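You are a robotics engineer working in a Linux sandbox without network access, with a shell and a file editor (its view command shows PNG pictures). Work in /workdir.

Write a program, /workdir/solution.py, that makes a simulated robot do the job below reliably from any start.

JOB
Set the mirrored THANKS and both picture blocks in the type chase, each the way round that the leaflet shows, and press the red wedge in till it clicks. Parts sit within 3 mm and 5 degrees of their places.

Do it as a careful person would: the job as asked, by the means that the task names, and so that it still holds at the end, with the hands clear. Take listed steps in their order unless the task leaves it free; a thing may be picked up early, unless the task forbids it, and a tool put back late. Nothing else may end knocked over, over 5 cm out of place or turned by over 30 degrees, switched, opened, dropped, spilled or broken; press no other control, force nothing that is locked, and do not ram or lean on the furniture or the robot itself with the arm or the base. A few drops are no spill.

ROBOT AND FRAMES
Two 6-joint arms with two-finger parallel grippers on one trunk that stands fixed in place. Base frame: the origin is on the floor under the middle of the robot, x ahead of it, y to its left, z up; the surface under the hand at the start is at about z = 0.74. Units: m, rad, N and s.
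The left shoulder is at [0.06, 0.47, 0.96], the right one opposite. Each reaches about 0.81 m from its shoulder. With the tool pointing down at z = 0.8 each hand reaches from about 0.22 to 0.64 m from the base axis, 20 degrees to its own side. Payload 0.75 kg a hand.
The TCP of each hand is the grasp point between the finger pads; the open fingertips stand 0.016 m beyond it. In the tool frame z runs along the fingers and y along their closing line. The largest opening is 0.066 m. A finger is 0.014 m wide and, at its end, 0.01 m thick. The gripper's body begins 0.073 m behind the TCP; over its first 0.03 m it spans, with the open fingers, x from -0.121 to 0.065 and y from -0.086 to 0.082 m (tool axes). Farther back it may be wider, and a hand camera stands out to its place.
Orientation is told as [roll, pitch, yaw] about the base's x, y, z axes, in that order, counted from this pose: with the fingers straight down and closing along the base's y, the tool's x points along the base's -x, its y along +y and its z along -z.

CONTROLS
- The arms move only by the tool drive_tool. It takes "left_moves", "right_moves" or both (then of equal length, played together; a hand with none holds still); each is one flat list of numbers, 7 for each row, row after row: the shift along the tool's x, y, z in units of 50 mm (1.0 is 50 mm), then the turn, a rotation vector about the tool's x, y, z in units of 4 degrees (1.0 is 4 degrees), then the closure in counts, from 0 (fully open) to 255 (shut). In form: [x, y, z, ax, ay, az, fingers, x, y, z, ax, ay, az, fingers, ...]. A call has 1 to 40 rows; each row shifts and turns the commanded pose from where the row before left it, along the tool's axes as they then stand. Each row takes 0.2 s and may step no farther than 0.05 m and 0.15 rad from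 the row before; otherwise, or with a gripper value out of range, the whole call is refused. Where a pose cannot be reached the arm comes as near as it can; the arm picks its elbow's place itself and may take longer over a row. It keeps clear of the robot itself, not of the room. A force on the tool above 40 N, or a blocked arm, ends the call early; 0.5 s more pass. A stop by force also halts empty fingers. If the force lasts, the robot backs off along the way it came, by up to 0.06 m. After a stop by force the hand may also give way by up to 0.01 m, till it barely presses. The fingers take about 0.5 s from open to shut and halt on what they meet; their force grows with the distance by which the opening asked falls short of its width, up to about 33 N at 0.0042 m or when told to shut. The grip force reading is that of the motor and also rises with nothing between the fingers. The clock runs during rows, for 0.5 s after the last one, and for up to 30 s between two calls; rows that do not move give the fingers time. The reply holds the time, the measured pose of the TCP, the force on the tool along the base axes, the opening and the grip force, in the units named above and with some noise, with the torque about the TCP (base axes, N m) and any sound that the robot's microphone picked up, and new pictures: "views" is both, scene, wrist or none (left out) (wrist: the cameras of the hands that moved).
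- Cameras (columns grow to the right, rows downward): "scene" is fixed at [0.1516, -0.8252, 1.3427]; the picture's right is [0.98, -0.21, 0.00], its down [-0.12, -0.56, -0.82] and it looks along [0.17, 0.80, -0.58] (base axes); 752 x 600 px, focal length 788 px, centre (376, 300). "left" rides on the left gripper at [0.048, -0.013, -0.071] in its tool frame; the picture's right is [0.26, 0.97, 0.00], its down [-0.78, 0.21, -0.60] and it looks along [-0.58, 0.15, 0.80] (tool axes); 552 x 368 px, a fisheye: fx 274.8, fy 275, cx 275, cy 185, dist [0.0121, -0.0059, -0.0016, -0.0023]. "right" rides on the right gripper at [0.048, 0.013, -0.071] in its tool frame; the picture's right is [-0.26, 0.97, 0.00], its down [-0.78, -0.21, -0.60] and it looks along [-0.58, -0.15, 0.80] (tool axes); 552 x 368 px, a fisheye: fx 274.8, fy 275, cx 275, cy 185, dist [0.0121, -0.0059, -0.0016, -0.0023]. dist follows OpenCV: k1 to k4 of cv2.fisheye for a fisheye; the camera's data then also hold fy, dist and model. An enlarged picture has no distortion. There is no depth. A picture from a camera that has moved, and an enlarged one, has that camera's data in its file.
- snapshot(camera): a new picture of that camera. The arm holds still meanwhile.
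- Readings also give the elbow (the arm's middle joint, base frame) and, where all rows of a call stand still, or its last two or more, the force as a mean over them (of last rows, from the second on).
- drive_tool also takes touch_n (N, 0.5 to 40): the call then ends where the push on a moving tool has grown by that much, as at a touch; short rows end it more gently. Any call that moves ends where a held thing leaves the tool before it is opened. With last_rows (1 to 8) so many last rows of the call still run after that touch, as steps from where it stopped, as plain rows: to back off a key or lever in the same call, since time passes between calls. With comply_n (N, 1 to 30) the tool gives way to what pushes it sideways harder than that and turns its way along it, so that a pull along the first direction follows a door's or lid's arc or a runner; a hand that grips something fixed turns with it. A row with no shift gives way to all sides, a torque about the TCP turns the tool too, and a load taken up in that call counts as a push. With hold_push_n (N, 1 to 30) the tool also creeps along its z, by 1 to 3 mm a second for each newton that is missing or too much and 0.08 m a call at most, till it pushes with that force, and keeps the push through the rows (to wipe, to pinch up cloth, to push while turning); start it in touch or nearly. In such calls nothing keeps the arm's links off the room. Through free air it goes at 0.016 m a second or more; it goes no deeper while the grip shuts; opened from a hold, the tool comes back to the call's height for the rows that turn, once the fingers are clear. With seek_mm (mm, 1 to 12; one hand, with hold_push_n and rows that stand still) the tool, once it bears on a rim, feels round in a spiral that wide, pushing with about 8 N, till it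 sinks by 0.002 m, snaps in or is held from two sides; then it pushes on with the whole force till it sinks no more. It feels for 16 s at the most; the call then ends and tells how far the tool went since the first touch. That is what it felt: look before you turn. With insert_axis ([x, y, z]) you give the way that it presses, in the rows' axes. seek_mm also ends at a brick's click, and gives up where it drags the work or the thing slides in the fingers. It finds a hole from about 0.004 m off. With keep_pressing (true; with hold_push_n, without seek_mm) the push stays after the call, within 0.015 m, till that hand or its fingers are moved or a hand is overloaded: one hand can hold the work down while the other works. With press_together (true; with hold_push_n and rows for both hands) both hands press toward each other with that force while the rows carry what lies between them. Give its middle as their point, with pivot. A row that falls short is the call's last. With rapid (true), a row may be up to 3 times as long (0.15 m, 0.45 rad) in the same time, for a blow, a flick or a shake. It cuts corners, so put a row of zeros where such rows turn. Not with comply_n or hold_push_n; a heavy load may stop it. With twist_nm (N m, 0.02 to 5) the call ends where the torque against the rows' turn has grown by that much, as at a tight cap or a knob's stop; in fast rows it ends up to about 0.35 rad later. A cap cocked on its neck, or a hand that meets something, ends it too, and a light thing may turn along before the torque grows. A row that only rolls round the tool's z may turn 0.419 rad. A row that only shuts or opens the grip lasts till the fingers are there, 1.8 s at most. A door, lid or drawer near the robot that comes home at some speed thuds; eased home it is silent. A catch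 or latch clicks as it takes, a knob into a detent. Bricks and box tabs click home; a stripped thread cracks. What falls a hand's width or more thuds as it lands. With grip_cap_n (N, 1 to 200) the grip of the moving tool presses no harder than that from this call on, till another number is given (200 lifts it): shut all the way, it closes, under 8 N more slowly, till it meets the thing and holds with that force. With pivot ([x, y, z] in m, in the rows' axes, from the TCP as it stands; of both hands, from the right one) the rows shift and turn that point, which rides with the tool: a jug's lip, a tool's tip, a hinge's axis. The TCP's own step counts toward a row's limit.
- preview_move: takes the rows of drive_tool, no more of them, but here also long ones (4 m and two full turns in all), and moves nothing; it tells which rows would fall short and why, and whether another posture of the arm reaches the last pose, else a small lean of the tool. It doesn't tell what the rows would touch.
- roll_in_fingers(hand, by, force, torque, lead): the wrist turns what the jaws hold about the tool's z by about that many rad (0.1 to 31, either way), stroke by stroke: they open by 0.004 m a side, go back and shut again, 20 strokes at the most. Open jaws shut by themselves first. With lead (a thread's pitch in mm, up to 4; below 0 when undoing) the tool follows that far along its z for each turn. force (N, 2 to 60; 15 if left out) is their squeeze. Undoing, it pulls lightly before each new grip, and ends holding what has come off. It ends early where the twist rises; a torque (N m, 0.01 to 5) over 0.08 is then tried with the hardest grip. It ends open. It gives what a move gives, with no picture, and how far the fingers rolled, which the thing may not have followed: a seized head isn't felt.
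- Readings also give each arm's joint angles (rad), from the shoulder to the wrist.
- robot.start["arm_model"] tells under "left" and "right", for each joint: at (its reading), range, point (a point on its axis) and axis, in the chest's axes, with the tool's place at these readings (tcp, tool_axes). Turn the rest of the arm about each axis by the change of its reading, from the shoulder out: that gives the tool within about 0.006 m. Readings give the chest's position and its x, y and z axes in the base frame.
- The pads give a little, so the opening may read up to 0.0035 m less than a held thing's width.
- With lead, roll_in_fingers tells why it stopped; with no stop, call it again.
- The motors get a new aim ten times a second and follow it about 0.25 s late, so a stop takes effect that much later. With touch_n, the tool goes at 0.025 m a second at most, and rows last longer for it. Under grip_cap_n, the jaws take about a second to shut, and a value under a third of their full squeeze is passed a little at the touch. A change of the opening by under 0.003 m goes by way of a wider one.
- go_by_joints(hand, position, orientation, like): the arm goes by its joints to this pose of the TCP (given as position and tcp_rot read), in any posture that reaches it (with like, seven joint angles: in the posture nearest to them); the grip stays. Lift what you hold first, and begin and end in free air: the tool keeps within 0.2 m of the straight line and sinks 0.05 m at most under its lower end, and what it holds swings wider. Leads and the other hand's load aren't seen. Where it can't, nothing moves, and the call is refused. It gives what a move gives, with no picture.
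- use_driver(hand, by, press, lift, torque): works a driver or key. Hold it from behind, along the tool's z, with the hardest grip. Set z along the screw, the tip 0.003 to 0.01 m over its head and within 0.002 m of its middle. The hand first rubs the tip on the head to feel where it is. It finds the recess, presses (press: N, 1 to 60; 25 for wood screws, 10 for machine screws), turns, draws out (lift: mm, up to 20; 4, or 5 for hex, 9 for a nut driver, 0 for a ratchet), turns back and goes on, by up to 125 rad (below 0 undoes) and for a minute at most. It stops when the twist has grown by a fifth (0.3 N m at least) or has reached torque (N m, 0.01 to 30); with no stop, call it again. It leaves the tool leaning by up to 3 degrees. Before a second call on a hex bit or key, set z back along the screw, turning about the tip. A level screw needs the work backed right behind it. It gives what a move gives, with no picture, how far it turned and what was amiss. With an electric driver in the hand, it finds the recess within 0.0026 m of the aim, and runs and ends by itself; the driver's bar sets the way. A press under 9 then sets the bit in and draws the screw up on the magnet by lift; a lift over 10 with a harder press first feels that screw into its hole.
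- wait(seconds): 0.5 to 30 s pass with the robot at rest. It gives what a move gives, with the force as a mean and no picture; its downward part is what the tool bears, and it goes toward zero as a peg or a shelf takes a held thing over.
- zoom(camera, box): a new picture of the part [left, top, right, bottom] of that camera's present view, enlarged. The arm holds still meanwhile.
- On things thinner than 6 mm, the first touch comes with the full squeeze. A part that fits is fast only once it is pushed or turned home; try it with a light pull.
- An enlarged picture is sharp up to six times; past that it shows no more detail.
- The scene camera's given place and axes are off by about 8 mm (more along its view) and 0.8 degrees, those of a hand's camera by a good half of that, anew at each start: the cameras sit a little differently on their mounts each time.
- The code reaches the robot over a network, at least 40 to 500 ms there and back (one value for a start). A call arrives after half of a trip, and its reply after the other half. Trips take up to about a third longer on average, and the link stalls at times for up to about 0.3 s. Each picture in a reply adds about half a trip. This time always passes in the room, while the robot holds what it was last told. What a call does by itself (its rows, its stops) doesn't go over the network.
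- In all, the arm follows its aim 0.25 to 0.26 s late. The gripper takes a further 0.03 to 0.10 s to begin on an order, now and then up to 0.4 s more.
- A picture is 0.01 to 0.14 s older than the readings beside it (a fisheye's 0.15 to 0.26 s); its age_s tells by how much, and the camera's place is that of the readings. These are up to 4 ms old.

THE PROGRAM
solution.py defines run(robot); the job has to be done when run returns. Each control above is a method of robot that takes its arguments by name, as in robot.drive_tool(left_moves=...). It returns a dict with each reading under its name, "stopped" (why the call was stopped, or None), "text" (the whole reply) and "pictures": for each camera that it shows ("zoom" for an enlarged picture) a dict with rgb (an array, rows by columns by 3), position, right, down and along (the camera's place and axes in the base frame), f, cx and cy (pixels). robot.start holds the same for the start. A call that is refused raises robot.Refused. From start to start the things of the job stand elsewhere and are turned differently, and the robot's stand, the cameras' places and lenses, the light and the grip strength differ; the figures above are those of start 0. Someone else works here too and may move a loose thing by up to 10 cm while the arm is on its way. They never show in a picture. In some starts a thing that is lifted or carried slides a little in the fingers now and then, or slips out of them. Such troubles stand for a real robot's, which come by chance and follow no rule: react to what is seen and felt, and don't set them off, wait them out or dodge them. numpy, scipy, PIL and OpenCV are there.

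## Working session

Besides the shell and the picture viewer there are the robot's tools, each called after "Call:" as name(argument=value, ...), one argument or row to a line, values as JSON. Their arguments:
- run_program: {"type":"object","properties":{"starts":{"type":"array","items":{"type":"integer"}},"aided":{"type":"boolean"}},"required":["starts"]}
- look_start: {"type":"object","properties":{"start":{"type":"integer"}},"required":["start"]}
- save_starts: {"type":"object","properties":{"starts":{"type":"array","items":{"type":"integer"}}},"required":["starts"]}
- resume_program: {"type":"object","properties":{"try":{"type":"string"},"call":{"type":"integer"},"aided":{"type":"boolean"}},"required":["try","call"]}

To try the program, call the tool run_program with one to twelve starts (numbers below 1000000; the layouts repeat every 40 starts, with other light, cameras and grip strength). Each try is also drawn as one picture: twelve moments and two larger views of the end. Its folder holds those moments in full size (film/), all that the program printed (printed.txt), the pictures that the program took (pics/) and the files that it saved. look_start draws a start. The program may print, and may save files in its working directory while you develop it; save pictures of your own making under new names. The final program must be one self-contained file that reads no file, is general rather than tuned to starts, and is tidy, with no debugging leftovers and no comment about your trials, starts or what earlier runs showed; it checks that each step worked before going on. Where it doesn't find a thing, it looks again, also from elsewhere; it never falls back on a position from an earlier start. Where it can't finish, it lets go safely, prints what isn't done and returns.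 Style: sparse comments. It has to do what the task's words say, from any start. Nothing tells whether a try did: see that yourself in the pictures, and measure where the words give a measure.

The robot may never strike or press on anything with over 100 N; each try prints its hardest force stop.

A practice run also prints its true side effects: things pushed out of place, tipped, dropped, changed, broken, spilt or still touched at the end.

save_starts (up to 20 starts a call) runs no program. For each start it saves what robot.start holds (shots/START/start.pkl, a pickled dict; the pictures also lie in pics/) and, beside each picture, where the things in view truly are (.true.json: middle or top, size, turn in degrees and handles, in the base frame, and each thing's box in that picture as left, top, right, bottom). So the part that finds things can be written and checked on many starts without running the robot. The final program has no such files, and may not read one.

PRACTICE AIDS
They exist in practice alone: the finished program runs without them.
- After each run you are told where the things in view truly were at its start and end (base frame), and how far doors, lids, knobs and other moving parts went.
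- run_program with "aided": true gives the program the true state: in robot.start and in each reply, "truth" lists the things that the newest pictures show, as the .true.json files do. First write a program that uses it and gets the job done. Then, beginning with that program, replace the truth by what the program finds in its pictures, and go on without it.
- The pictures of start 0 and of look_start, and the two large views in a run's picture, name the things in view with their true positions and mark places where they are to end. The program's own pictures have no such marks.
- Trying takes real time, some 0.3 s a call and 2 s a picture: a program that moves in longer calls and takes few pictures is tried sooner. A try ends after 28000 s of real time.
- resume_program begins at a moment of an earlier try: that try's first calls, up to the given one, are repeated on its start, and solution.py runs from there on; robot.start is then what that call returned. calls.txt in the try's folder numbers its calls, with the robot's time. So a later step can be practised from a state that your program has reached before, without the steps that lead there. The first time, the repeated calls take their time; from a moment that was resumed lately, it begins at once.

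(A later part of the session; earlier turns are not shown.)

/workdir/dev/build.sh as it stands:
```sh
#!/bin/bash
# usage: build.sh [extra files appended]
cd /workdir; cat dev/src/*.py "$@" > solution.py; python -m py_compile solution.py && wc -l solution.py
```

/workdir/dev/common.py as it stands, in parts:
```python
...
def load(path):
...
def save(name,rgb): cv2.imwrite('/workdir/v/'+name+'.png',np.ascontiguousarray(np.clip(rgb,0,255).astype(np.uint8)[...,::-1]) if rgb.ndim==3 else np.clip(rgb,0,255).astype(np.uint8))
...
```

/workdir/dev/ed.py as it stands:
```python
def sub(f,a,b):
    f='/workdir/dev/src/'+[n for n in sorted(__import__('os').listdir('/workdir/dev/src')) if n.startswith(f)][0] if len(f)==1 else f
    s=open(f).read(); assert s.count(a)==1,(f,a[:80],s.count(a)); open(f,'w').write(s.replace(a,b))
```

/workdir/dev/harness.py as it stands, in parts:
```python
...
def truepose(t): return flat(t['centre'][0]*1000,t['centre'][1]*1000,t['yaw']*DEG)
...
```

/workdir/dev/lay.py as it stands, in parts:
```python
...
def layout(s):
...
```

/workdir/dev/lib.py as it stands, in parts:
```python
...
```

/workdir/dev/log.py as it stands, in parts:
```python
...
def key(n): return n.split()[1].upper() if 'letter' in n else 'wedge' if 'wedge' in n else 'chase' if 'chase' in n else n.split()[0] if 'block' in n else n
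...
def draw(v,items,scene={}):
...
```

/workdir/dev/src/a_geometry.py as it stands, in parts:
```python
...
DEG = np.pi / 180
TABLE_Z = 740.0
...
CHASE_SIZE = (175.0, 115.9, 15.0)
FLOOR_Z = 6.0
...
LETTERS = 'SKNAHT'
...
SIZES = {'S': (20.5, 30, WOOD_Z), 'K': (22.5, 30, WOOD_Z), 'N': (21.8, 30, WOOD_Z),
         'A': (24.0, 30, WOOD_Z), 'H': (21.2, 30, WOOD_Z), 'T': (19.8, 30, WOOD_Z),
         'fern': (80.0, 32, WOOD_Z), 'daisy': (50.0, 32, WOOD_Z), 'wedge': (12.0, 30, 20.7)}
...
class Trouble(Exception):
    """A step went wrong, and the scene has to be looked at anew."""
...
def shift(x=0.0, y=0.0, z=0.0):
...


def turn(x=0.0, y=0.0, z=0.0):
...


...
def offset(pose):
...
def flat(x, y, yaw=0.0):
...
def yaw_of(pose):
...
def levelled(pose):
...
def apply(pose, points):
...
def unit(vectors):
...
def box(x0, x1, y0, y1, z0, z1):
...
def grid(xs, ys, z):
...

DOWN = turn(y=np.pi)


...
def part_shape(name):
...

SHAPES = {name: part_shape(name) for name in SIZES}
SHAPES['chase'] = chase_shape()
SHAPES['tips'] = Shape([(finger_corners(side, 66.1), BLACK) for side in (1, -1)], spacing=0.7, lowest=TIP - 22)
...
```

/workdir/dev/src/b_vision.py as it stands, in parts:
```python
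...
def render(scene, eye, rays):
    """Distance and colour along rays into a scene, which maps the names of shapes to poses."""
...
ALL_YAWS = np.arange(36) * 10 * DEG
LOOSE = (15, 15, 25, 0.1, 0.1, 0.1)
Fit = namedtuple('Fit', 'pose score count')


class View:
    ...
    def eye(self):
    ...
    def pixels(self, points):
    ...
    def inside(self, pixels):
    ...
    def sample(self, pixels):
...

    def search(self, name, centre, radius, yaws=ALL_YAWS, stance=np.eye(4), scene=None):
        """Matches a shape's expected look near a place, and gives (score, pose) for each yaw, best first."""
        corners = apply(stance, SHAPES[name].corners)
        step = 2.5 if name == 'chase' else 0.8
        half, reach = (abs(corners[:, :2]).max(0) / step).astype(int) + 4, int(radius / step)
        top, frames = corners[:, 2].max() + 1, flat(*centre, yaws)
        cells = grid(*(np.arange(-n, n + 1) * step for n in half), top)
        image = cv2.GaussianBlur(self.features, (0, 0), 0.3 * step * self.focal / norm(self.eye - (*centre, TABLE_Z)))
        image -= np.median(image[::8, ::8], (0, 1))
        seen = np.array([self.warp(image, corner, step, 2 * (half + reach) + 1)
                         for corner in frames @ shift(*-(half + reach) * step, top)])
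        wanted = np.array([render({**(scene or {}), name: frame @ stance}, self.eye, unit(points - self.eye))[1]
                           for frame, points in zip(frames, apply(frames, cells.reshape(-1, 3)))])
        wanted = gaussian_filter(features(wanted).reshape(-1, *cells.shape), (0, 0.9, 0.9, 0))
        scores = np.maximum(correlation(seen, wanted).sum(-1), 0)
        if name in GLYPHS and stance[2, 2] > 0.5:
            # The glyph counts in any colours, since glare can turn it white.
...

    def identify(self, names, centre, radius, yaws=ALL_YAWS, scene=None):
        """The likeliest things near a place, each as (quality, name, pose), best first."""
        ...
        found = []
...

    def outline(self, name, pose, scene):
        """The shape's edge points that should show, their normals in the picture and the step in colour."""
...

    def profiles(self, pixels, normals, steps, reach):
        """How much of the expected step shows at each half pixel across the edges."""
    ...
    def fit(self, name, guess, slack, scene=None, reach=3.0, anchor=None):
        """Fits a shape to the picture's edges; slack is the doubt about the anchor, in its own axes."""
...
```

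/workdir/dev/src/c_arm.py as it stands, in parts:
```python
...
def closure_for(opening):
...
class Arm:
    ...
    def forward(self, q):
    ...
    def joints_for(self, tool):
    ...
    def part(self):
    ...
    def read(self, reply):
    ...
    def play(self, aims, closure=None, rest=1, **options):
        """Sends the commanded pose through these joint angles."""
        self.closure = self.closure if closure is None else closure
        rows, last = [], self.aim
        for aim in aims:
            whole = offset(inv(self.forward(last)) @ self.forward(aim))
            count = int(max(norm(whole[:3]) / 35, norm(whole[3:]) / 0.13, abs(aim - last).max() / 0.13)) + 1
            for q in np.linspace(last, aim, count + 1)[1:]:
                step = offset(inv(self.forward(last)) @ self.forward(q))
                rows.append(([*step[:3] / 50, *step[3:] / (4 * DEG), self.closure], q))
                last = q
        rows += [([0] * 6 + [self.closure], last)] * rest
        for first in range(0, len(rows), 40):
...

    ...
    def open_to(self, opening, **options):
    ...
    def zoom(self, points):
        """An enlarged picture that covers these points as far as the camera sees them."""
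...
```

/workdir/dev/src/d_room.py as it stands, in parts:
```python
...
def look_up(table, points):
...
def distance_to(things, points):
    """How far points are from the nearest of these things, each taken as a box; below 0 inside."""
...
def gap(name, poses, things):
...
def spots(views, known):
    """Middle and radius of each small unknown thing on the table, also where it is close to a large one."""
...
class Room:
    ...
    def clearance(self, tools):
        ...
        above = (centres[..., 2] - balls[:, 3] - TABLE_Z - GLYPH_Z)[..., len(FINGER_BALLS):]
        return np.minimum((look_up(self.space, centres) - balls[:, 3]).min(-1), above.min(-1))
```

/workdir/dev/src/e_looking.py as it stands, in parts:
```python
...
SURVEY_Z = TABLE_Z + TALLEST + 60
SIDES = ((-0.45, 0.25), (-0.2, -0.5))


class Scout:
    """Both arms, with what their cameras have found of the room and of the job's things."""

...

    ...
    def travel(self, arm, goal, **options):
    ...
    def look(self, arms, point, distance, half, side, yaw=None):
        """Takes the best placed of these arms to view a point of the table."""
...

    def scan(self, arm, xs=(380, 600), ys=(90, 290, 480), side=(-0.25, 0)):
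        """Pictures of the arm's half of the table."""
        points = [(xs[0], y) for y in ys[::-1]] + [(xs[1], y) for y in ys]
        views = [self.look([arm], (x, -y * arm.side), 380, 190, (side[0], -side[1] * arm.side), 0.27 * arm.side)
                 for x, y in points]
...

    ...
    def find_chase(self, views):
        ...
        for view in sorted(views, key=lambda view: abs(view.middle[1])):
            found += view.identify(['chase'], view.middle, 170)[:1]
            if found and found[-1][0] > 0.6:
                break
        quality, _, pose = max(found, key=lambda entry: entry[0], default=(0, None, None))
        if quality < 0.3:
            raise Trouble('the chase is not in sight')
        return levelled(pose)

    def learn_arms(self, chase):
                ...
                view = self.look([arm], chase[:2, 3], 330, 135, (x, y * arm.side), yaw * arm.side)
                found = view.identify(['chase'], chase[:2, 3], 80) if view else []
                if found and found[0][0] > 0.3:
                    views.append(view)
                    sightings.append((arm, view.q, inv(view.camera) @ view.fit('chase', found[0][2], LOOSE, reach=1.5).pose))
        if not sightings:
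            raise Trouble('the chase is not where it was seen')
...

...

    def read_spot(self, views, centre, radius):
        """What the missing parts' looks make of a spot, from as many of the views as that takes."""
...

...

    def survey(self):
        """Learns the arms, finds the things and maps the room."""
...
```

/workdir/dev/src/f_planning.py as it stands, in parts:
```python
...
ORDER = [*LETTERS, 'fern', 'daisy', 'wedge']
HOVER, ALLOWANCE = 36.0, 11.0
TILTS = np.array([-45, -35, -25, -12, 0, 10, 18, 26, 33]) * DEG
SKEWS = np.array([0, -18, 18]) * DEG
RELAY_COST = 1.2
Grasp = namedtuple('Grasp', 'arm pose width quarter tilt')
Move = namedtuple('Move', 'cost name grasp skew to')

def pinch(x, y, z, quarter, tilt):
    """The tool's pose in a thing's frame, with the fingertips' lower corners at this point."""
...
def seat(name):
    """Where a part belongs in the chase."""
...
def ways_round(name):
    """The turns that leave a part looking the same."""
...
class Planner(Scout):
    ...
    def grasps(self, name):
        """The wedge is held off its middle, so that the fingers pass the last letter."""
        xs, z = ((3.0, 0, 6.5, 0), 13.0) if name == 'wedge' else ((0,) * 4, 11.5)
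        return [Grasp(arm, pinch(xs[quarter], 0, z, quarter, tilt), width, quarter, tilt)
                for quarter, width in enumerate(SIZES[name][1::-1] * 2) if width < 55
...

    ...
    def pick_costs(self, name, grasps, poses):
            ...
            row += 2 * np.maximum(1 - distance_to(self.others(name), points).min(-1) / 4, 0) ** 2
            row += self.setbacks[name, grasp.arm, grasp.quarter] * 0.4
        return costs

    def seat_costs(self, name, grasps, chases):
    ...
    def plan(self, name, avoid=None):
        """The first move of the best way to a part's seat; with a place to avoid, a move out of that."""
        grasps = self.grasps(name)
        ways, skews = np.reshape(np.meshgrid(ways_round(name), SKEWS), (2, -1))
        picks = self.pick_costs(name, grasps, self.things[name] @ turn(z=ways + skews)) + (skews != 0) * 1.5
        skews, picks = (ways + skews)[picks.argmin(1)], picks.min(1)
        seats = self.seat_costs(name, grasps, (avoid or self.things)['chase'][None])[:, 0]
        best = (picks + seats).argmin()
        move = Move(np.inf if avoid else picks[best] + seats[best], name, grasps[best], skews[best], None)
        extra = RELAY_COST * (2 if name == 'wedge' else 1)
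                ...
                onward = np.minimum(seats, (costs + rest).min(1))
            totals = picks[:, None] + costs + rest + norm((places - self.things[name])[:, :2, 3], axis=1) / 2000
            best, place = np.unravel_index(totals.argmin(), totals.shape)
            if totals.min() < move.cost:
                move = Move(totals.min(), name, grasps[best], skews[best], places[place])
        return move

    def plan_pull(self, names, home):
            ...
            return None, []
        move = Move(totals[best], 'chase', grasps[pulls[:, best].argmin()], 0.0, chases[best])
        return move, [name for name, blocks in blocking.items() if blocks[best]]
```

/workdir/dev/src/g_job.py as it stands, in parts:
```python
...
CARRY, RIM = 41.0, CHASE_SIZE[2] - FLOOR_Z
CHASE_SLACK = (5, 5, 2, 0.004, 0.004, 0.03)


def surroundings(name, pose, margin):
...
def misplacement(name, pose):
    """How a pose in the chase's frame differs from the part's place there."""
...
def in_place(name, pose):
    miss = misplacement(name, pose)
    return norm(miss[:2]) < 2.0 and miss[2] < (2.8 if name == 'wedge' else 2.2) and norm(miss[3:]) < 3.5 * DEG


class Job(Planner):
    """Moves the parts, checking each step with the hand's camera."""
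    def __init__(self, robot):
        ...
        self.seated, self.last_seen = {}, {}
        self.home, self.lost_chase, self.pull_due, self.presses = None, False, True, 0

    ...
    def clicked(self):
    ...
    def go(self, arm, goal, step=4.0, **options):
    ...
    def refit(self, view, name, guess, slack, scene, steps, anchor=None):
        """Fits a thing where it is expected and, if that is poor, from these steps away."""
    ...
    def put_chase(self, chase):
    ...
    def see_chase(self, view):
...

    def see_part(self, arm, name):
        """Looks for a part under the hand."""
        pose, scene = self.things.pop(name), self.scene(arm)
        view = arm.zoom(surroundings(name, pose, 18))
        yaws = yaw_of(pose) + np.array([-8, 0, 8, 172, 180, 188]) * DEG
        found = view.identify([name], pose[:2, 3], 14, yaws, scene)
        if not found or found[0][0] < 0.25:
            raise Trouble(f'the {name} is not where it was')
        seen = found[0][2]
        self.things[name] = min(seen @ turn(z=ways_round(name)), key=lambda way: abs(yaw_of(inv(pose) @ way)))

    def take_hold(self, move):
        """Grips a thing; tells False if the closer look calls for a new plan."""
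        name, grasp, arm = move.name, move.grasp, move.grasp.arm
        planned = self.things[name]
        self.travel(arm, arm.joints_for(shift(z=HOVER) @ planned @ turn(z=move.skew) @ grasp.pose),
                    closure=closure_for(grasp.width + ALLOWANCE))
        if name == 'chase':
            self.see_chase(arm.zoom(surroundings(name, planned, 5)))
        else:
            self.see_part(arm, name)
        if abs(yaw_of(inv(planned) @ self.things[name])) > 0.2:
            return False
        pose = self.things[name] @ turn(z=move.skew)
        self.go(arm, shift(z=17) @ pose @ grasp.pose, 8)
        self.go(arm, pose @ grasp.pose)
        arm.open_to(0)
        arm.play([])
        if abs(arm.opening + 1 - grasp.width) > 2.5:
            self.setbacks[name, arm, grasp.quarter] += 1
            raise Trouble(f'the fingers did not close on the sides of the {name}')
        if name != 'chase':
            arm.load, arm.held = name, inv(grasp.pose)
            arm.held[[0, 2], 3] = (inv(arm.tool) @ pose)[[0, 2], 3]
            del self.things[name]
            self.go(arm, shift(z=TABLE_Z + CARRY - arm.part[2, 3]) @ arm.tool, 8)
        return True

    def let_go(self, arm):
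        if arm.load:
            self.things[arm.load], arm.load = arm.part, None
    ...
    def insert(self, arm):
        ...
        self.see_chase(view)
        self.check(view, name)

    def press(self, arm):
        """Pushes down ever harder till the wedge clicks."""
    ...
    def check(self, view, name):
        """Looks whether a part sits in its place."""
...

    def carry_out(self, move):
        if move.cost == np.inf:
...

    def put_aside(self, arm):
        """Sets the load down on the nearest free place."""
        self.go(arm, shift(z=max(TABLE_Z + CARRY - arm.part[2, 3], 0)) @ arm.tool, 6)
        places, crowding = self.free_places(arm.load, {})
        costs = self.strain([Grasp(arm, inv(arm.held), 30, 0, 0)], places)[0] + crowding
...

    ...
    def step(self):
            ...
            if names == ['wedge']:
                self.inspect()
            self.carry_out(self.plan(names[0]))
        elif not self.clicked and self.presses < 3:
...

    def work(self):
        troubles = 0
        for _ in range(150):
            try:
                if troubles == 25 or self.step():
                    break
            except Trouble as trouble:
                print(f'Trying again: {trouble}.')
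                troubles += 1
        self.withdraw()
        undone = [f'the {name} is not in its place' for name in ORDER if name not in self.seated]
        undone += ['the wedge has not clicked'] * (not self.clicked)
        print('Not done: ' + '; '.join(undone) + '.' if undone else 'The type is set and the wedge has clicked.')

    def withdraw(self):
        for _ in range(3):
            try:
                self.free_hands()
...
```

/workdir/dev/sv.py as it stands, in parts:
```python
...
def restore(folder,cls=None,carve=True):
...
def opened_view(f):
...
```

View /workdir/v/m.png

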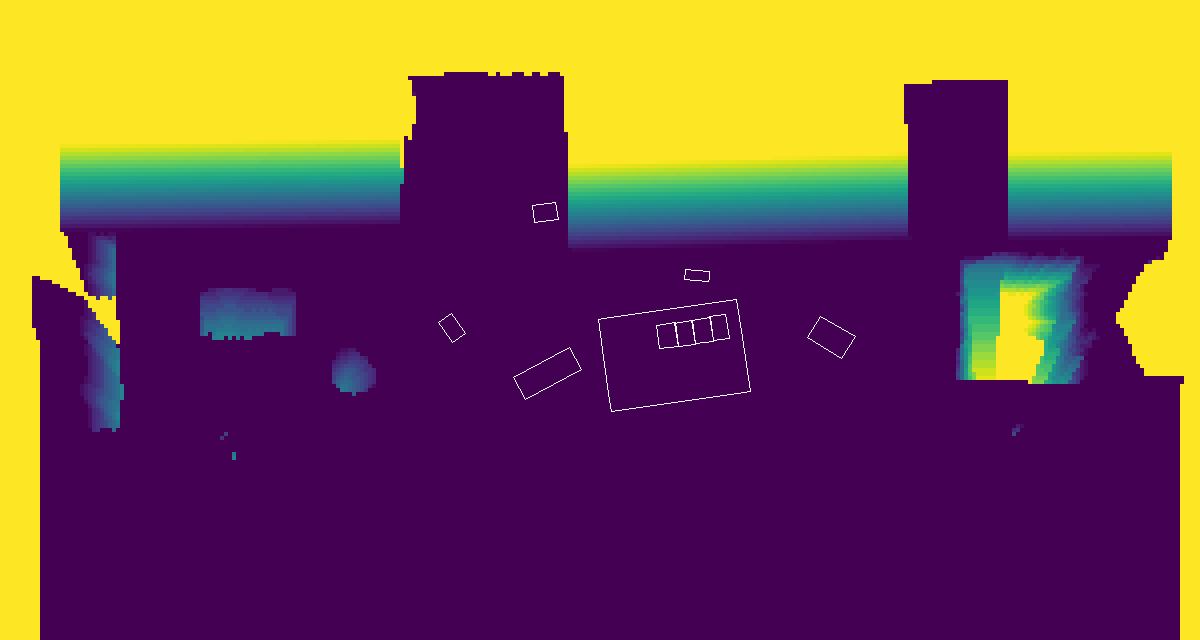

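```bash
cd /workdir; cat > dev/c3.py <<'E'
exec(open('/workdir/dev/sv.py').read())
def residual(v,name,pose,scene):
    local,normals,steps,scale=v.outline(name,pose,scene)
    px=v.pixels(apply(pose,local)); places,strength=v.profiles(px,normals,steps,max(.6*scale,2))
    rows=np.arange(len(local)); best=np.clip(strength.argmax(1),1,len(places)-2)
    b,p,a=(strength[rows,best+k] for k in(-1,0,1)); found=places[best]+np.clip(.25*(a-b)/np.maximum(2*p-b-a,1e-3),-1,1)
    sl=((v.pixels(apply(pose,local+(0,.1,0)))-px)*normals).sum(1)/.1
    ok=(abs(sl)>.5*scale)&(local[:,2]>20)
    out=[]
    for y in(-15,-12.5,-3.2,3.2,12.5,15):
        m=ok&(abs(local[:,1]-y)<.35)
        out.append(np.median(found[m]/sl[m]+local[m,1]-y) if m.any() else np.nan)
    return np.array(out),scale
for d in sorted(glob.glob('runs/025_start*')):
    s=int(d.split('start')[1]); T={key(n):truepose(t) for n,t in layout(s).items() if key(n) in SHAPES}
    for f in sorted(glob.glob(d+'/d/*_id_H.pkl'))[:2]:
        o=opened_view(f); v=o['v']
        if not o['found']: continue
        p=o['found'][0][2]; dy=yaw_of(inv(T['H'])@p)/DEG; dist=norm((T['H']-p)[:2,3])
        if abs(dy)>90: p=p@turn(z=np.pi)
        fits=[v.fit('H',p@turn(z=w),(2,2,2,.008,.008,.05),o['scene'],1.0) for w in(0,np.pi)]
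        r,sc=residual(v,'H',fits[0].pose,o['scene'])
        print(f[5:],'dist %.0f dy %.0f'%(dist,dy),[round(x.score,3) for x in fits],r,'bar %.2f'%((r[2]+r[3]-r[1]-r[4])/2),round(sc,1))
    if 'H' in T:
        j,_=restore(d,carve=False); out=[]
        for v in j.views:
            p=j.things['H']
            if not v.inside(v.pixels(apply(p,SHAPES['H'].corners))).all(): continue
            fd=v.identify(['H'],p[:2,3],10)
            if not fd: continue
            p=fd[0][2]
            if abs(yaw_of(inv(T['H'])@p))>1.6: p=p@turn(z=np.pi)
            fits=[v.fit('H',p@turn(z=w),(2,2,2,.008,.008,.05),{},1.0) for w in(0,np.pi)]
            r,sc=residual(v,'H',fits[0].pose,{}); out.append('%.3f/%.2f(%.1f)'%(fits[0].score-fits[1].score,(r[2]+r[3]-r[1]-r[4])/2,sc))
        print('   survey',*out)
E
python dev/c3.py
```

```text
025_start0/d/0183_id_H.pkl dist 5 dy 1 [np.float64(0.79), np.float64(0.774)] [-0.05  0.01  0.16   nan  0.    0.06] bar nan 6.7
025_start0/d/0481_id_H.pkl dist 188 dy 70 [np.float64(0.447), np.float64(0.338)] [-0.    0.18  0.45   nan -0.1   0.59] bar nan 6.3
   survey 0.004/0.02(1.2) -0.009/0.25(1.3)
025_start1/d/0208_id_H.pkl dist 5 dy -1 [np.float64(0.791), np.float64(0.778)] [-0.03  0.02   nan  0.19 -0.03  0.03] bar nan 6.8
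025_start1/d/0210_id_H.pkl dist 5 dy -1 [np.float64(0.731), np.float64(0.715)] [-0.04  0.01  0.09   nan  0.    0.02] bar nan 6.8
   survey -0.012/nan(1.2) 0.010/nan(1.2)
025_start11/d/0218_id_H.pkl dist 1 dy 1 [np.float64(0.94), np.float64(0.904)] [-0.01  0.05  0.13  0.19 -0.1   0.02] bar 0.18 7.2
   survey 0.001/nan(1.0) -0.000/nan(1.0) 0.011/0.35(1.3) 0.003/nan(1.3) 0.001/-0.28(1.4) -0.005/-0.32(1.4) 0.004/nan(1.4)
   survey 0.003/nan(1.0) -0.004/0.35(1.0) -0.022/nan(1.2) -0.004/nan(1.2)
025_start21/d/0190_id_H.pkl dist 9 dy 1 [np.float64(0.846), np.float64(0.815)] [-0.01 -0.05  0.49  0.21 -0.01  0.01] bar 0.38 7.1
025_start21/d/0207_id_H.pkl dist 102 dy -55 [np.float64(0.757), np.float64(0.746)] [-0.01  0.08  0.25   nan -0.1   0.01] bar nan 6.8
   survey 0.028/nan(1.3)
025_start3/d/0204_id_H.pkl dist 4 dy 0 [np.float64(0.776), np.float64(0.762)] [-0.03  0.03  0.23   nan -0.03  0.1 ] bar nan 6.9
   survey 0.030/0.07(1.3) 0.008/0.27(1.2)
```

```bash
cd /workdir; cp -r dev/src dev/src_old3; cat > /tmp/e1.py <<'E'
exec(open('dev/ed.py').read())
# geometry
sub('a','''SHAPES = {name: part_shape(name) for name in SIZES}
''','''def middle_of(name, pose):
    return apply(pose, np.mean(SHAPES[name].bounds, axis=0))


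def on_sides(name):
    """The part lying on each of its four sides, with its middle over the origin."""
    turns = turn(np.array([0, 0, 90, -90]) * DEG, np.array([90, -90, 0, 0]) * DEG)
    return list(shift(*-middle_of(name, turns)[:, :2].T, -apply(turns, SHAPES[name].corners)[..., 2].min(1)) @ turns)


def spun(name, pose, angle):
    """A pose turned about the vertical through the thing's middle."""
    middle = shift(*middle_of(name, pose))
    return middle @ turn(z=angle) @ inv(middle) @ pose


SHAPES = {name: part_shape(name) for name in SIZES}
''')
sub('a','''DOWN = turn(y=np.pi)
''','''UPRIGHT, DOWN = np.eye(4), turn(y=np.pi)
''')
# vision
sub('b','''    def search(self, name, centre, radius, yaws=ALL_YAWS, stance=np.eye(4), scene=None):''','''    def search(self, name, stance, centre, radius, yaws, scene):''')
sub('b','''render({**(scene or {}), name: frame @ stance}''','''render({**scene, name: frame @ stance}''')
s=open('dev/src/b_vision.py').read()
a=s.index('    def identify('); b=s.index('    def outline(')
s=s[:a]+'''    def identify(self, guesses, centre, radius, yaws=ALL_YAWS, scene=None):
        """The likeliest of these (name, stance) near a place, best first."""
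        scene, matches, found = scene or {}, [], []
        around = self.sample(self.pixels(grid(*(c + np.linspace(-radius, radius, 15) for c in centre), TABLE_Z + 12)))
        for name, stance in guesses:
            if name != 'wedge' or around[..., 1].max() > 0.06:
                matches += [(score, name, pose, stance)
                            for score, pose in self.search(name, stance, centre, radius, yaws, scene)[:6]]
        for score, name, pose, stance in sorted(matches, key=lambda match: -match[0]):
            if len(found) < 6 and score > 0.4 and not any(
                    one.stance is stance and one.name == name and norm(offset(inv(pose) @ one.pose)[3:]) < 0.4
                    for one in found):
                size = 3 if name == 'chase' else 1
                lean = 0.008 * size ** 2 if apply(stance, SHAPES[name].corners)[:, 2].min() < 1 else 0.1
                slack = np.array([[4 * size, 4 * size, 3 * size ** 2], [lean, lean, 0.1]]) @ abs(stance[:3, :3])
                fit = self.fit(name, pose, slack.ravel(), scene, 2 * size)
                found.append(Find(score * fit.score, name, fit.pose, stance))
        return sorted(found, key=lambda one: -one.quality)

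'''+s[b:]
open('dev/src/b_vision.py','w').write(s)
sub('b','''Fit = namedtuple('Fit', 'pose score count')
''','''Fit = namedtuple('Fit', 'pose score count')
Find = namedtuple('Find', 'quality name pose stance')
''')
# arm
sub('c','''        rows, last = [], self.aim
        for aim in aims:
            whole = offset(inv(self.forward(last)) @ self.forward(aim))
            count = int(max(norm(whole[:3]) / 35, norm(whole[3:]) / 0.13, abs(aim - last).max() / 0.13)) + 1
            for q in np.linspace(last, aim, count + 1)[1:]:
                step = offset(inv(self.forward(last)) @ self.forward(q))
                rows.append(([*step[:3] / 50, *step[3:] / (4 * DEG), self.closure], q))
                last = q
''','''        rows, last, ahead = [], self.aim, list(aims)[::-1]
        while ahead:
            step = offset(inv(self.forward(last)) @ self.forward(ahead[-1]))
            if norm(step[:3]) > 40 or max(norm(step[3:]), *abs(ahead[-1] - last)) > 0.14:
                ahead.append((last + ahead[-1]) / 2)
            else:
                last = ahead.pop()
                rows.append(([*step[:3] / 50, *step[3:] / (4 * DEG), self.closure], last))
''')
# room
sub('d','''        return np.minimum((look_up(self.space, centres) - balls[:, 3]).min(-1), above.min(-1))''','''        return np.minimum((look_up(self.space, centres) - balls[:, 3]).min(-1), above.min(-1))''')
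# looking
sub('e','''            found += view.identify(['chase'], view.middle, 170)[:1]
            if found and found[-1][0] > 0.6:
                break
        quality, _, pose = max(found, key=lambda entry: entry[0], default=(0, None, None))
        if quality < 0.3:
            raise Trouble('the chase is not in sight')
        return levelled(pose)
''','''            found += view.identify([('chase', UPRIGHT)], view.middle, 170)
            if best_quality(found) > 0.6:
                break
        if best_quality(found) < 0.3:
            raise Trouble('the chase is not in sight')
        return levelled(max(found, key=lambda one: one.quality).pose)
''')
sub('e','''                found = view.identify(['chase'], chase[:2, 3], 80) if view else []
                if found and found[0][0] > 0.3:
                    views.append(view)
                    sightings.append((arm, view.q, inv(view.camera) @ view.fit('chase', found[0][2], LOOSE, reach=1.5).pose))
''','''                found = view.identify([('chase', UPRIGHT)], chase[:2, 3], 80) if view else []
                if best_quality(found) > 0.3:
                    views.append(view)
                    seen = view.fit('chase', found[0].pose, LOOSE, reach=1.5).pose
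                    sightings.append((arm, view.q, inv(view.camera) @ seen))
''')
sub('e','''class Scout:''','''def best_quality(found):
    return max([one.quality for one in found], default=0)


class Scout:''')
s=open('dev/src/e_looking.py').read()
a=s.index('    def read_spot('); b=s.index('    def survey(')
s=s[:a]+'''    def read_spot(self, views, centre, radius, tipped=False):
        """What the missing parts' looks make of a spot, from as many of the views as that takes."""
        guesses = [(name, stance) for name in self.missing if SIZES[name][0] < 3 * radius
                   for stance in [UPRIGHT] + tipped * on_sides(name)]
        found = []
        for view in filter(None, views):
            found += view.identify(guesses, centre, max(8, radius - 12))
            if best_quality(found) > 0.55:
                break
        return found

    def take_in(self, found):
        for quality, name, pose, stance in sorted(found, key=lambda one: -one.quality):
            pose = levelled(pose @ inv(stance)) @ stance
            if quality > 0.3 and name in self.missing and distance_to(self.things, middle_of(name, pose)) > 4:
                self.things[name] = pose

    def find_parts(self, views, tipped=False):
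        """Finds the missing parts in these views, then looks more closely at spots that are left over."""
        places, found = list(spots(views, self.things)), []
        for centre, radius in places:
            point = np.r_[centre, TABLE_Z]
            showing = [view for view in views if view.inside(view.pixels(point + box(-15, 15, -15, 15, 0, 20))).all()]
            showing.sort(key=lambda view: abs(unit(view.eye - point)[2] - 0.87))
            found.append(self.read_spot(showing[:3], centre, radius, tipped))
        self.take_in([one for entries in found for one in entries])
        for k in np.argsort([-best_quality(entries) for entries in found])[:14]:
            centre, radius = places[k]
            if self.missing and distance_to(self.things, np.r_[centre, TABLE_Z + 10]) > 3:
                closer = (self.look(self.arms, centre, 230, radius + 45, side) for side in SIDES[:2])
                self.take_in(self.read_spot(closer, centre, radius, tipped))

'''+s[b:]
open('dev/src/e_looking.py','w').write(s)
sub('e','''SIDES = ((-0.45, 0.25), (-0.2, -0.5))''','''SIDES = ((-0.45, 0.25), (-0.2, -0.5), (0.0, 0.5), (-0.6, -0.2))''')
E
python /tmp/e1.py; dev/build.sh
```

```text
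1424 solution.py
```

```bash
cd /workdir; cat > /tmp/e2.py <<'E'
exec(open('dev/ed.py').read())
sub('b','''[:, 2].min() < 1 else 0.1''','''[:, 2].min() < 4 else 0.1''')
sub('e','''middle_of(name, pose)) > 4:''','''middle_of(name, pose)) > 2:''')
sub('f','''TILTS = np.array([-45, -35, -25, -12, 0, 10, 18, 26, 33]) * DEG
SKEWS = np.array([0, -18, 18]) * DEG''','''TILTS = np.array([-55, -45, -35, -25, -12, 0, 10, 18, 26, 33, 40]) * DEG
SKEWS = np.array([0, -18, 18, -33, 33]) * DEG''')
sub('f',"""'cost name grasp skew to'""","""'cost name grasp twist to'""")
sub('f','''        return [Grasp(arm, pinch(xs[quarter], 0, z, quarter, tilt), width, quarter, tilt)''','''        return [Grasp(arm, pinch(xs[quarter] * (abs(tilt) < 0.65), 0, z, quarter, tilt), width, quarter, tilt)''')
sub('f','''            row += self.setbacks[name, grasp.arm, grasp.quarter] * 0.4
''','''            row += self.setbacks[name, grasp.arm, grasp.quarter] * 0.4
            row[points[..., 2].min(-1) < TABLE_Z + 1] = np.inf
''')
sub('f','''        grasps = self.grasps(name)
        ways, skews = np.reshape(np.meshgrid(ways_round(name), SKEWS), (2, -1))
        picks = self.pick_costs(name, grasps, self.things[name] @ turn(z=ways + skews)) + (skews != 0) * 1.5
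        skews, picks = (ways + skews)[picks.argmin(1)], picks.min(1)
''','''        grasps, pose = self.grasps(name), self.things[name]
        ways, skews = np.reshape(np.meshgrid(ways_round(name), SKEWS), (2, -1))
        poses = spun(name, pose, skews) @ turn(z=ways)
        picks = self.pick_costs(name, grasps, poses) + 15 * skews ** 2
        twists, picks = inv(pose) @ poses[picks.argmin(1)], picks.min(1)
''')
sub('f','''name, grasps[best], skews[best], None)''','''name, grasps[best], twists[best], None)''')
sub('f','''norm((places - self.things[name])[:, :2, 3], axis=1) / 2000''','''norm((places - pose)[:, :2, 3], axis=1) / 2000''')
sub('f','''name, grasps[best], skews[best], places[place])''','''name, grasps[best], twists[best], places[place])''')
sub('f','''grasps[pulls[:, best].argmin()], 0.0, chases[best])''','''grasps[pulls[:, best].argmin()], UPRIGHT, chases[best])''')

sub('g','''    return norm(miss[:2]) < 2.0 and miss[2] < (2.8 if name == 'wedge' else 2.2) and norm(miss[3:]) < 3.5 * DEG
''','''    return abs(miss[0]) < 2.7 and abs(miss[1]) < 1.7 and miss[2] < 2.7 and norm(miss[3:]) < 4 * DEG
''')
s=open('dev/src/g_job.py').read()
def swap(first,last,new):
    global s
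    a=s.index('    def '+first+'('); b=s.index('    def '+last+'('); s=s[:a]+new+s[b:]
swap('see_part','let_go','''    def see_part(self, arm, name):
        """Looks for a part under the hand."""
        pose, scene = self.things.pop(name), self.scene(arm)
        view = arm.zoom(surroundings(name, pose, 18))
        centre, yaw = middle_of(name, pose)[:2], yaw_of(pose)
        yaws = yaw + np.array([-8, 0, 8, 172, 180, 188]) * DEG
        found = view.identify([(name, inv(flat(*centre, yaw)) @ pose)], centre, 14, yaws, scene)
        if best_quality(found) < 0.25:
            raise Trouble(f'the {name} is not where it was')
        # Some glyphs differ only by a hair when turned round, so both ways are fitted alike.
        fits = [view.fit(name, way, SNUG, scene, 1.0) for way in spun(name, found[0].pose, np.array([0, np.pi]))]
        ways = max(fits, key=lambda fit: fit.score).pose @ turn(z=ways_round(name))
        self.things[name] = min(ways, key=lambda way: norm(offset(inv(pose) @ way)[3:]))

    def take_hold(self, move):
        """Grips a thing; tells False if the closer look calls for a new plan."""
        name, grasp, arm = move.name, move.grasp, move.grasp.arm
        planned = self.things[name]
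        self.travel(arm, arm.joints_for(shift(z=HOVER) @ planned @ move.twist @ grasp.pose),
                    closure=closure_for(grasp.width + ALLOWANCE))
        if name == 'chase':
            self.see_chase(arm.zoom(surroundings(name, planned, 5)))
        else:
            self.see_part(arm, name)
        if norm(offset(inv(planned) @ self.things[name])[3:]) > 0.2:
            return False
        pose = self.things[name] @ move.twist
        self.go(arm, shift(z=17) @ pose @ grasp.pose, 8)
        self.go(arm, pose @ grasp.pose)
        arm.open_to(0)
        arm.play([])
        if abs(arm.opening + 1 - grasp.width) > 2.5:
            self.setbacks[name, arm, grasp.quarter] += 1
            raise Trouble(f'the fingers did not close on the sides of the {name}')
        if name != 'chase':
            arm.load, arm.held = name, inv(grasp.pose)
            arm.held[[0, 2], 3] = (inv(arm.tool) @ pose)[[0, 2], 3]
            del self.things[name]
            self.lift(arm)
        return True

    def lift(self, arm):
        bottom = apply(arm.part, SHAPES[arm.load].corners)[:, 2].min()
        self.go(arm, shift(z=max(TABLE_Z + CARRY - bottom, 0)) @ arm.tool, 8)

''')
swap('check','carry_out','''    def sits(self, view, name):
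        """Whether a view shows the part down in its place."""
        chase = self.things['chase']
        along = misplacement(name, inv(chase) @ self.things[name])[0] * (name in LETTERS)
        steps = [(x, 0, 0, 0, 0, 0) for x in (-3, 3)]
        fit = self.refit(view, name, chase @ seat(name) @ shift(along, 0, 0.7), SEATED, self.scene(view.arm), steps)
        good = fit.score > 0.45 and in_place(name, inv(chase) @ fit.pose)
        if good:
            self.things[name], self.seated[name] = fit.pose, inv(chase) @ fit.pose
        return good

    def inspect(self, names):
        """Views parts in the chase from side after side, till two more views speak for each than against it."""
        votes = Counter()
        for side in SIDES:
            doubtful = [name for name in names if abs(votes[name]) < 2]
            view = doubtful and self.look(self.arms, self.things['chase'][:2, 3], 190, 100, side)
            if view:
                self.see_chase(view)
                votes.update({name: 1 if self.sits(view, name) else -1 for name in doubtful})
        astray = [name for name in names if votes[name] <= 0]
        for name in astray:
            self.seated.pop(name, None)
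            self.last_seen[name] = self.things.pop(name)
        if astray:
            raise Trouble('not in place: ' + ', '.join(astray))

''')
swap('seek','step','''    def find_on_chase(self, name):
        """Looks for a part in its pocket, on the bars, or leaning from one to the other."""
        chase, centre = self.things['chase'], self.last_seen[name][:2, 3]
        stances = [shift(z=FLOOR_Z), shift(z=CHASE_SIZE[2])]
        stances += [shift(z=FLOOR_Z + RIM / 2) @ turn(x=lean) for lean in (-0.3, 0.3)]
        found = []
        for side in SIDES[:2]:
            view = self.look(self.arms, centre, 150, SIZES[name][0] / 2 + 45, side)
            if view and best_quality(found) < 0.55:
                self.see_chase(view)
                found += view.identify([(name, stance) for stance in stances], centre, 25,
                                       yaw_of(chase) + ALL_YAWS, self.scene(view.arm))
        self.take_in(found)

    def seek(self):
        """Looks for lost things where they were last seen, and then all over the table."""
        if self.lost_chase:
            views = [self.look(self.arms, self.things['chase'][:2, 3], 380, 200, side) for side in SIDES[:2]]
            self.put_chase(self.find_chase([view for view in views if view]))
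            self.lost_chase, self.pull_due = False, True
        for name, pose in self.last_seen.items():
            if name in self.missing and gap(name, levelled(pose), {'chase': self.things['chase']}) < 0:
                self.find_on_chase(name)
            if name in self.missing:
                views = [self.look(self.arms, pose[:2, 3], 330, 160, side) for side in SIDES[:2]]
                self.find_parts([view for view in views if view], tipped=True)
        if self.missing:
            self.searches += 1
            side = SIDES[self.searches % len(SIDES)]
            self.find_parts([view for arm in self.arms for view in self.scan(arm, side)], tipped=True)
        if self.missing:
            raise Trouble('not in sight: ' + ', '.join(self.missing))

''')
swap('work','withdraw','''    def work(self):
        troubles = Counter()
        for _ in range(120):
            try:
                if self.step():
                    break
            except Trouble as trouble:
                print(f'Trouble: {trouble}.')
                troubles[str(trouble)] += 1
                if troubles[str(trouble)] == 4 or troubles.total() == 25:
                    break
        self.withdraw()
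        undone = [f'the {name} is not in its place' for name in ORDER if name not in self.seated]
        undone += ['the wedge has not clicked'] * (not self.clicked)
        print('Not done: ' + '; '.join(undone) + '.' if undone else 'The type is set and the wedge has clicked.')

''')
open('dev/src/g_job.py','w').write(s)
sub('g','''CHASE_SLACK = (5, 5, 2, 0.004, 0.004, 0.03)
''','''CHASE_SLACK = (5, 5, 2, 0.004, 0.004, 0.03)
SNUG, SEATED = (2, 2, 2, 0.008, 0.008, 0.05), (3, 0.5, 0.7, 0.008, 0.008, 0.02)
''')
sub('g','''self.pull_due, self.presses = None, False, True, 0''','''self.pull_due = None, False, True
        self.presses = self.searches = 0''')
sub('g','''        self.check(view, name)

    def press(''','''        if not self.sits(view, name):
            self.inspect([name])

    def press(''')
sub('g','''                self.inspect()
            self.carry_out''','''                self.inspect(list(self.seated))
            self.carry_out''')
sub('g','''            self.inspect()
            return True''','''            self.inspect(ORDER)
            return True''')
sub('g','''        self.go(arm, shift(z=max(TABLE_Z + CARRY - arm.part[2, 3], 0)) @ arm.tool, 6)
        places''','''        self.lift(arm)
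        places''')
sub('e','''    def scan(self, arm, xs=(380, 600), ys=(90, 290, 480), side=(-0.25, 0)):
        """Pictures of the arm's half of the table."""
        points = [(xs[0], y) for y in ys[::-1]] + [(xs[1], y) for y in ys]
''','''    def scan(self, arm, side=(-0.25, 0)):
        """Pictures of the arm's half of the table."""
        points = ((380, 480), (380, 290), (380, 90), (600, 90), (600, 290), (600, 480))
''')
E
python /tmp/e2.py; dev/build.sh; python -V
cat > dev/c4.py <<'E'
exec(open('/workdir/dev/sv.py').read())
out=[]
for f,n,m,r,s in pickle.load(open('/tmp/checks.pkl','rb')):
    o=opened_view(f); v=o['v']; ch=o['scene']['chase']
    along=misplacement(n,inv(ch)@o['guess'])[0]*(n in LETTERS)
    fit=Job.refit(None,v,n,ch@seat(n)@shift(along,0,.7),SEATED,o['scene'],[(x,0,0,0,0,0) for x in(-3,3)])
    p=inv(ch)@fit.pose; m=misplacement(n,p); out.append(np.r_[m[:3],fit.score])
    if fit.score<.55 or not in_place(n,p) or abs(m[1])>1.2 or m[2]>2: print(f[5:],np.r_[m[:3],m[3:]/DEG],round(fit.score,2),in_place(n,p),round(norm(r)))
print(np.percentile(out,[1,10,50,90,99],axis=0))
E
python dev/c4.py
```

```text
1462 solution.py
Python 3.13.15
025_start0/d/0423_fit_A.pkl [-0.58 -0.    0.71  0.   -0.01  0.06] 0.16 True 181
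025_start1/d/0176_fit_N.pkl [ 0.17 -0.23  0.74  0.06 -0.01 -0.01] 0.53 True 122
025_start11/d/0339_fit_H.pkl [ 0.29 -0.26  0.89  0.09  0.    0.14] 0.54 True 188
025_start11/d/0339_fit_S.pkl [-0.45 -0.3   0.94  0.11 -0.02 -0.04] 0.51 True 196
025_start11/d/0406_fit_H.pkl [ 0.43 -0.27  0.87  0.1   0.01  0.16] 0.52 True 192
025_start11/d/0406_fit_S.pkl [-0.35 -0.3   0.89  0.1  -0.   -0.06] 0.51 True 194
025_start11/d/0406_fit_T.pkl [ 0.34 -0.3   0.89  0.12  0.05 -0.01] 0.53 True 196
025_start12/d/0164_fit_N.pkl [ 0.39  0.11  0.71 -0.03  0.08  0.13] 0.54 True 126
025_start21/d/0390_fit_H.pkl [ 1.34 -0.    0.72 -0.    0.01  0.18] 0.2 True 173
025_start3/d/0323_fit_daisy.pkl [ 0.28  0.31  0.75 -0.1   0.02  0.07] 0.44 True 138
025_start3/d/0325_fit_A.pkl [ 0.07 -0.21  0.5   0.04 -0.   -0.12] 0.5 True 166
025_start3/d/0325_fit_K.pkl [-0.63 -0.14  0.62  0.01 -0.   -0.25] 0.5 True 175
025_start3/d/0325_fit_S.pkl [-0.34  0.11  0.79 -0.06 -0.03  0.06] 0.47 True 181
025_start3/d/0325_fit_daisy.pkl [ 0.46  0.42  1.24 -0.06  0.01  0.44] 0.53 True 185
025_start3/d/0358_fit_K.pkl [-0.76 -0.13  0.59  0.01  0.02 -0.16] 0.48 True 175
025_start3/d/0358_fit_daisy.pkl [ 0.38  0.41  1.22 -0.05 -0.02  0.53] 0.47 True 185
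[[-0.77 -0.54  0.33  0.33]
 [-0.53 -0.44  0.47  0.54]
 [ 0.11 -0.17  0.7   0.7 ]
 [ 1.1   0.32  1.05  0.83]
 [ 2.01  0.5   1.39  0.88]]
```

```bash
cd /workdir; cat > dev/c5.py <<'E'
exec(open('/workdir/dev/sv.py').read())
ims=[]
for f in sys.argv[1:]:
    o=opened_view('runs/'+f); v=o['v']
    it={n:p for n,p in o['scene'].items() if n in SIZES or n=='chase'}
    if 'fit' in o: it[o['name']]=o['fit'][0]
    elif o['found']: it[o['found'][0][1]]=o['found'][0][2]
    ims+=[v.rgb,draw(v,it,o['scene'])]
save('v/m.png',mosaic(ims,2)) if False else cv2.imwrite('v/m.png',np.vstack([np.hstack([cv2.resize(i,(600,int(600*i.shape[0]/i.shape[1]))) for i in ims[k:k+2]]) for k in range(0,len(ims),2)])[...,::-1])
E
python dev/c5.py 025_start0/d/0423_fit_A.pkl 025_start3/d/0358_fit_K.pkl
```

```text
(no output)
```

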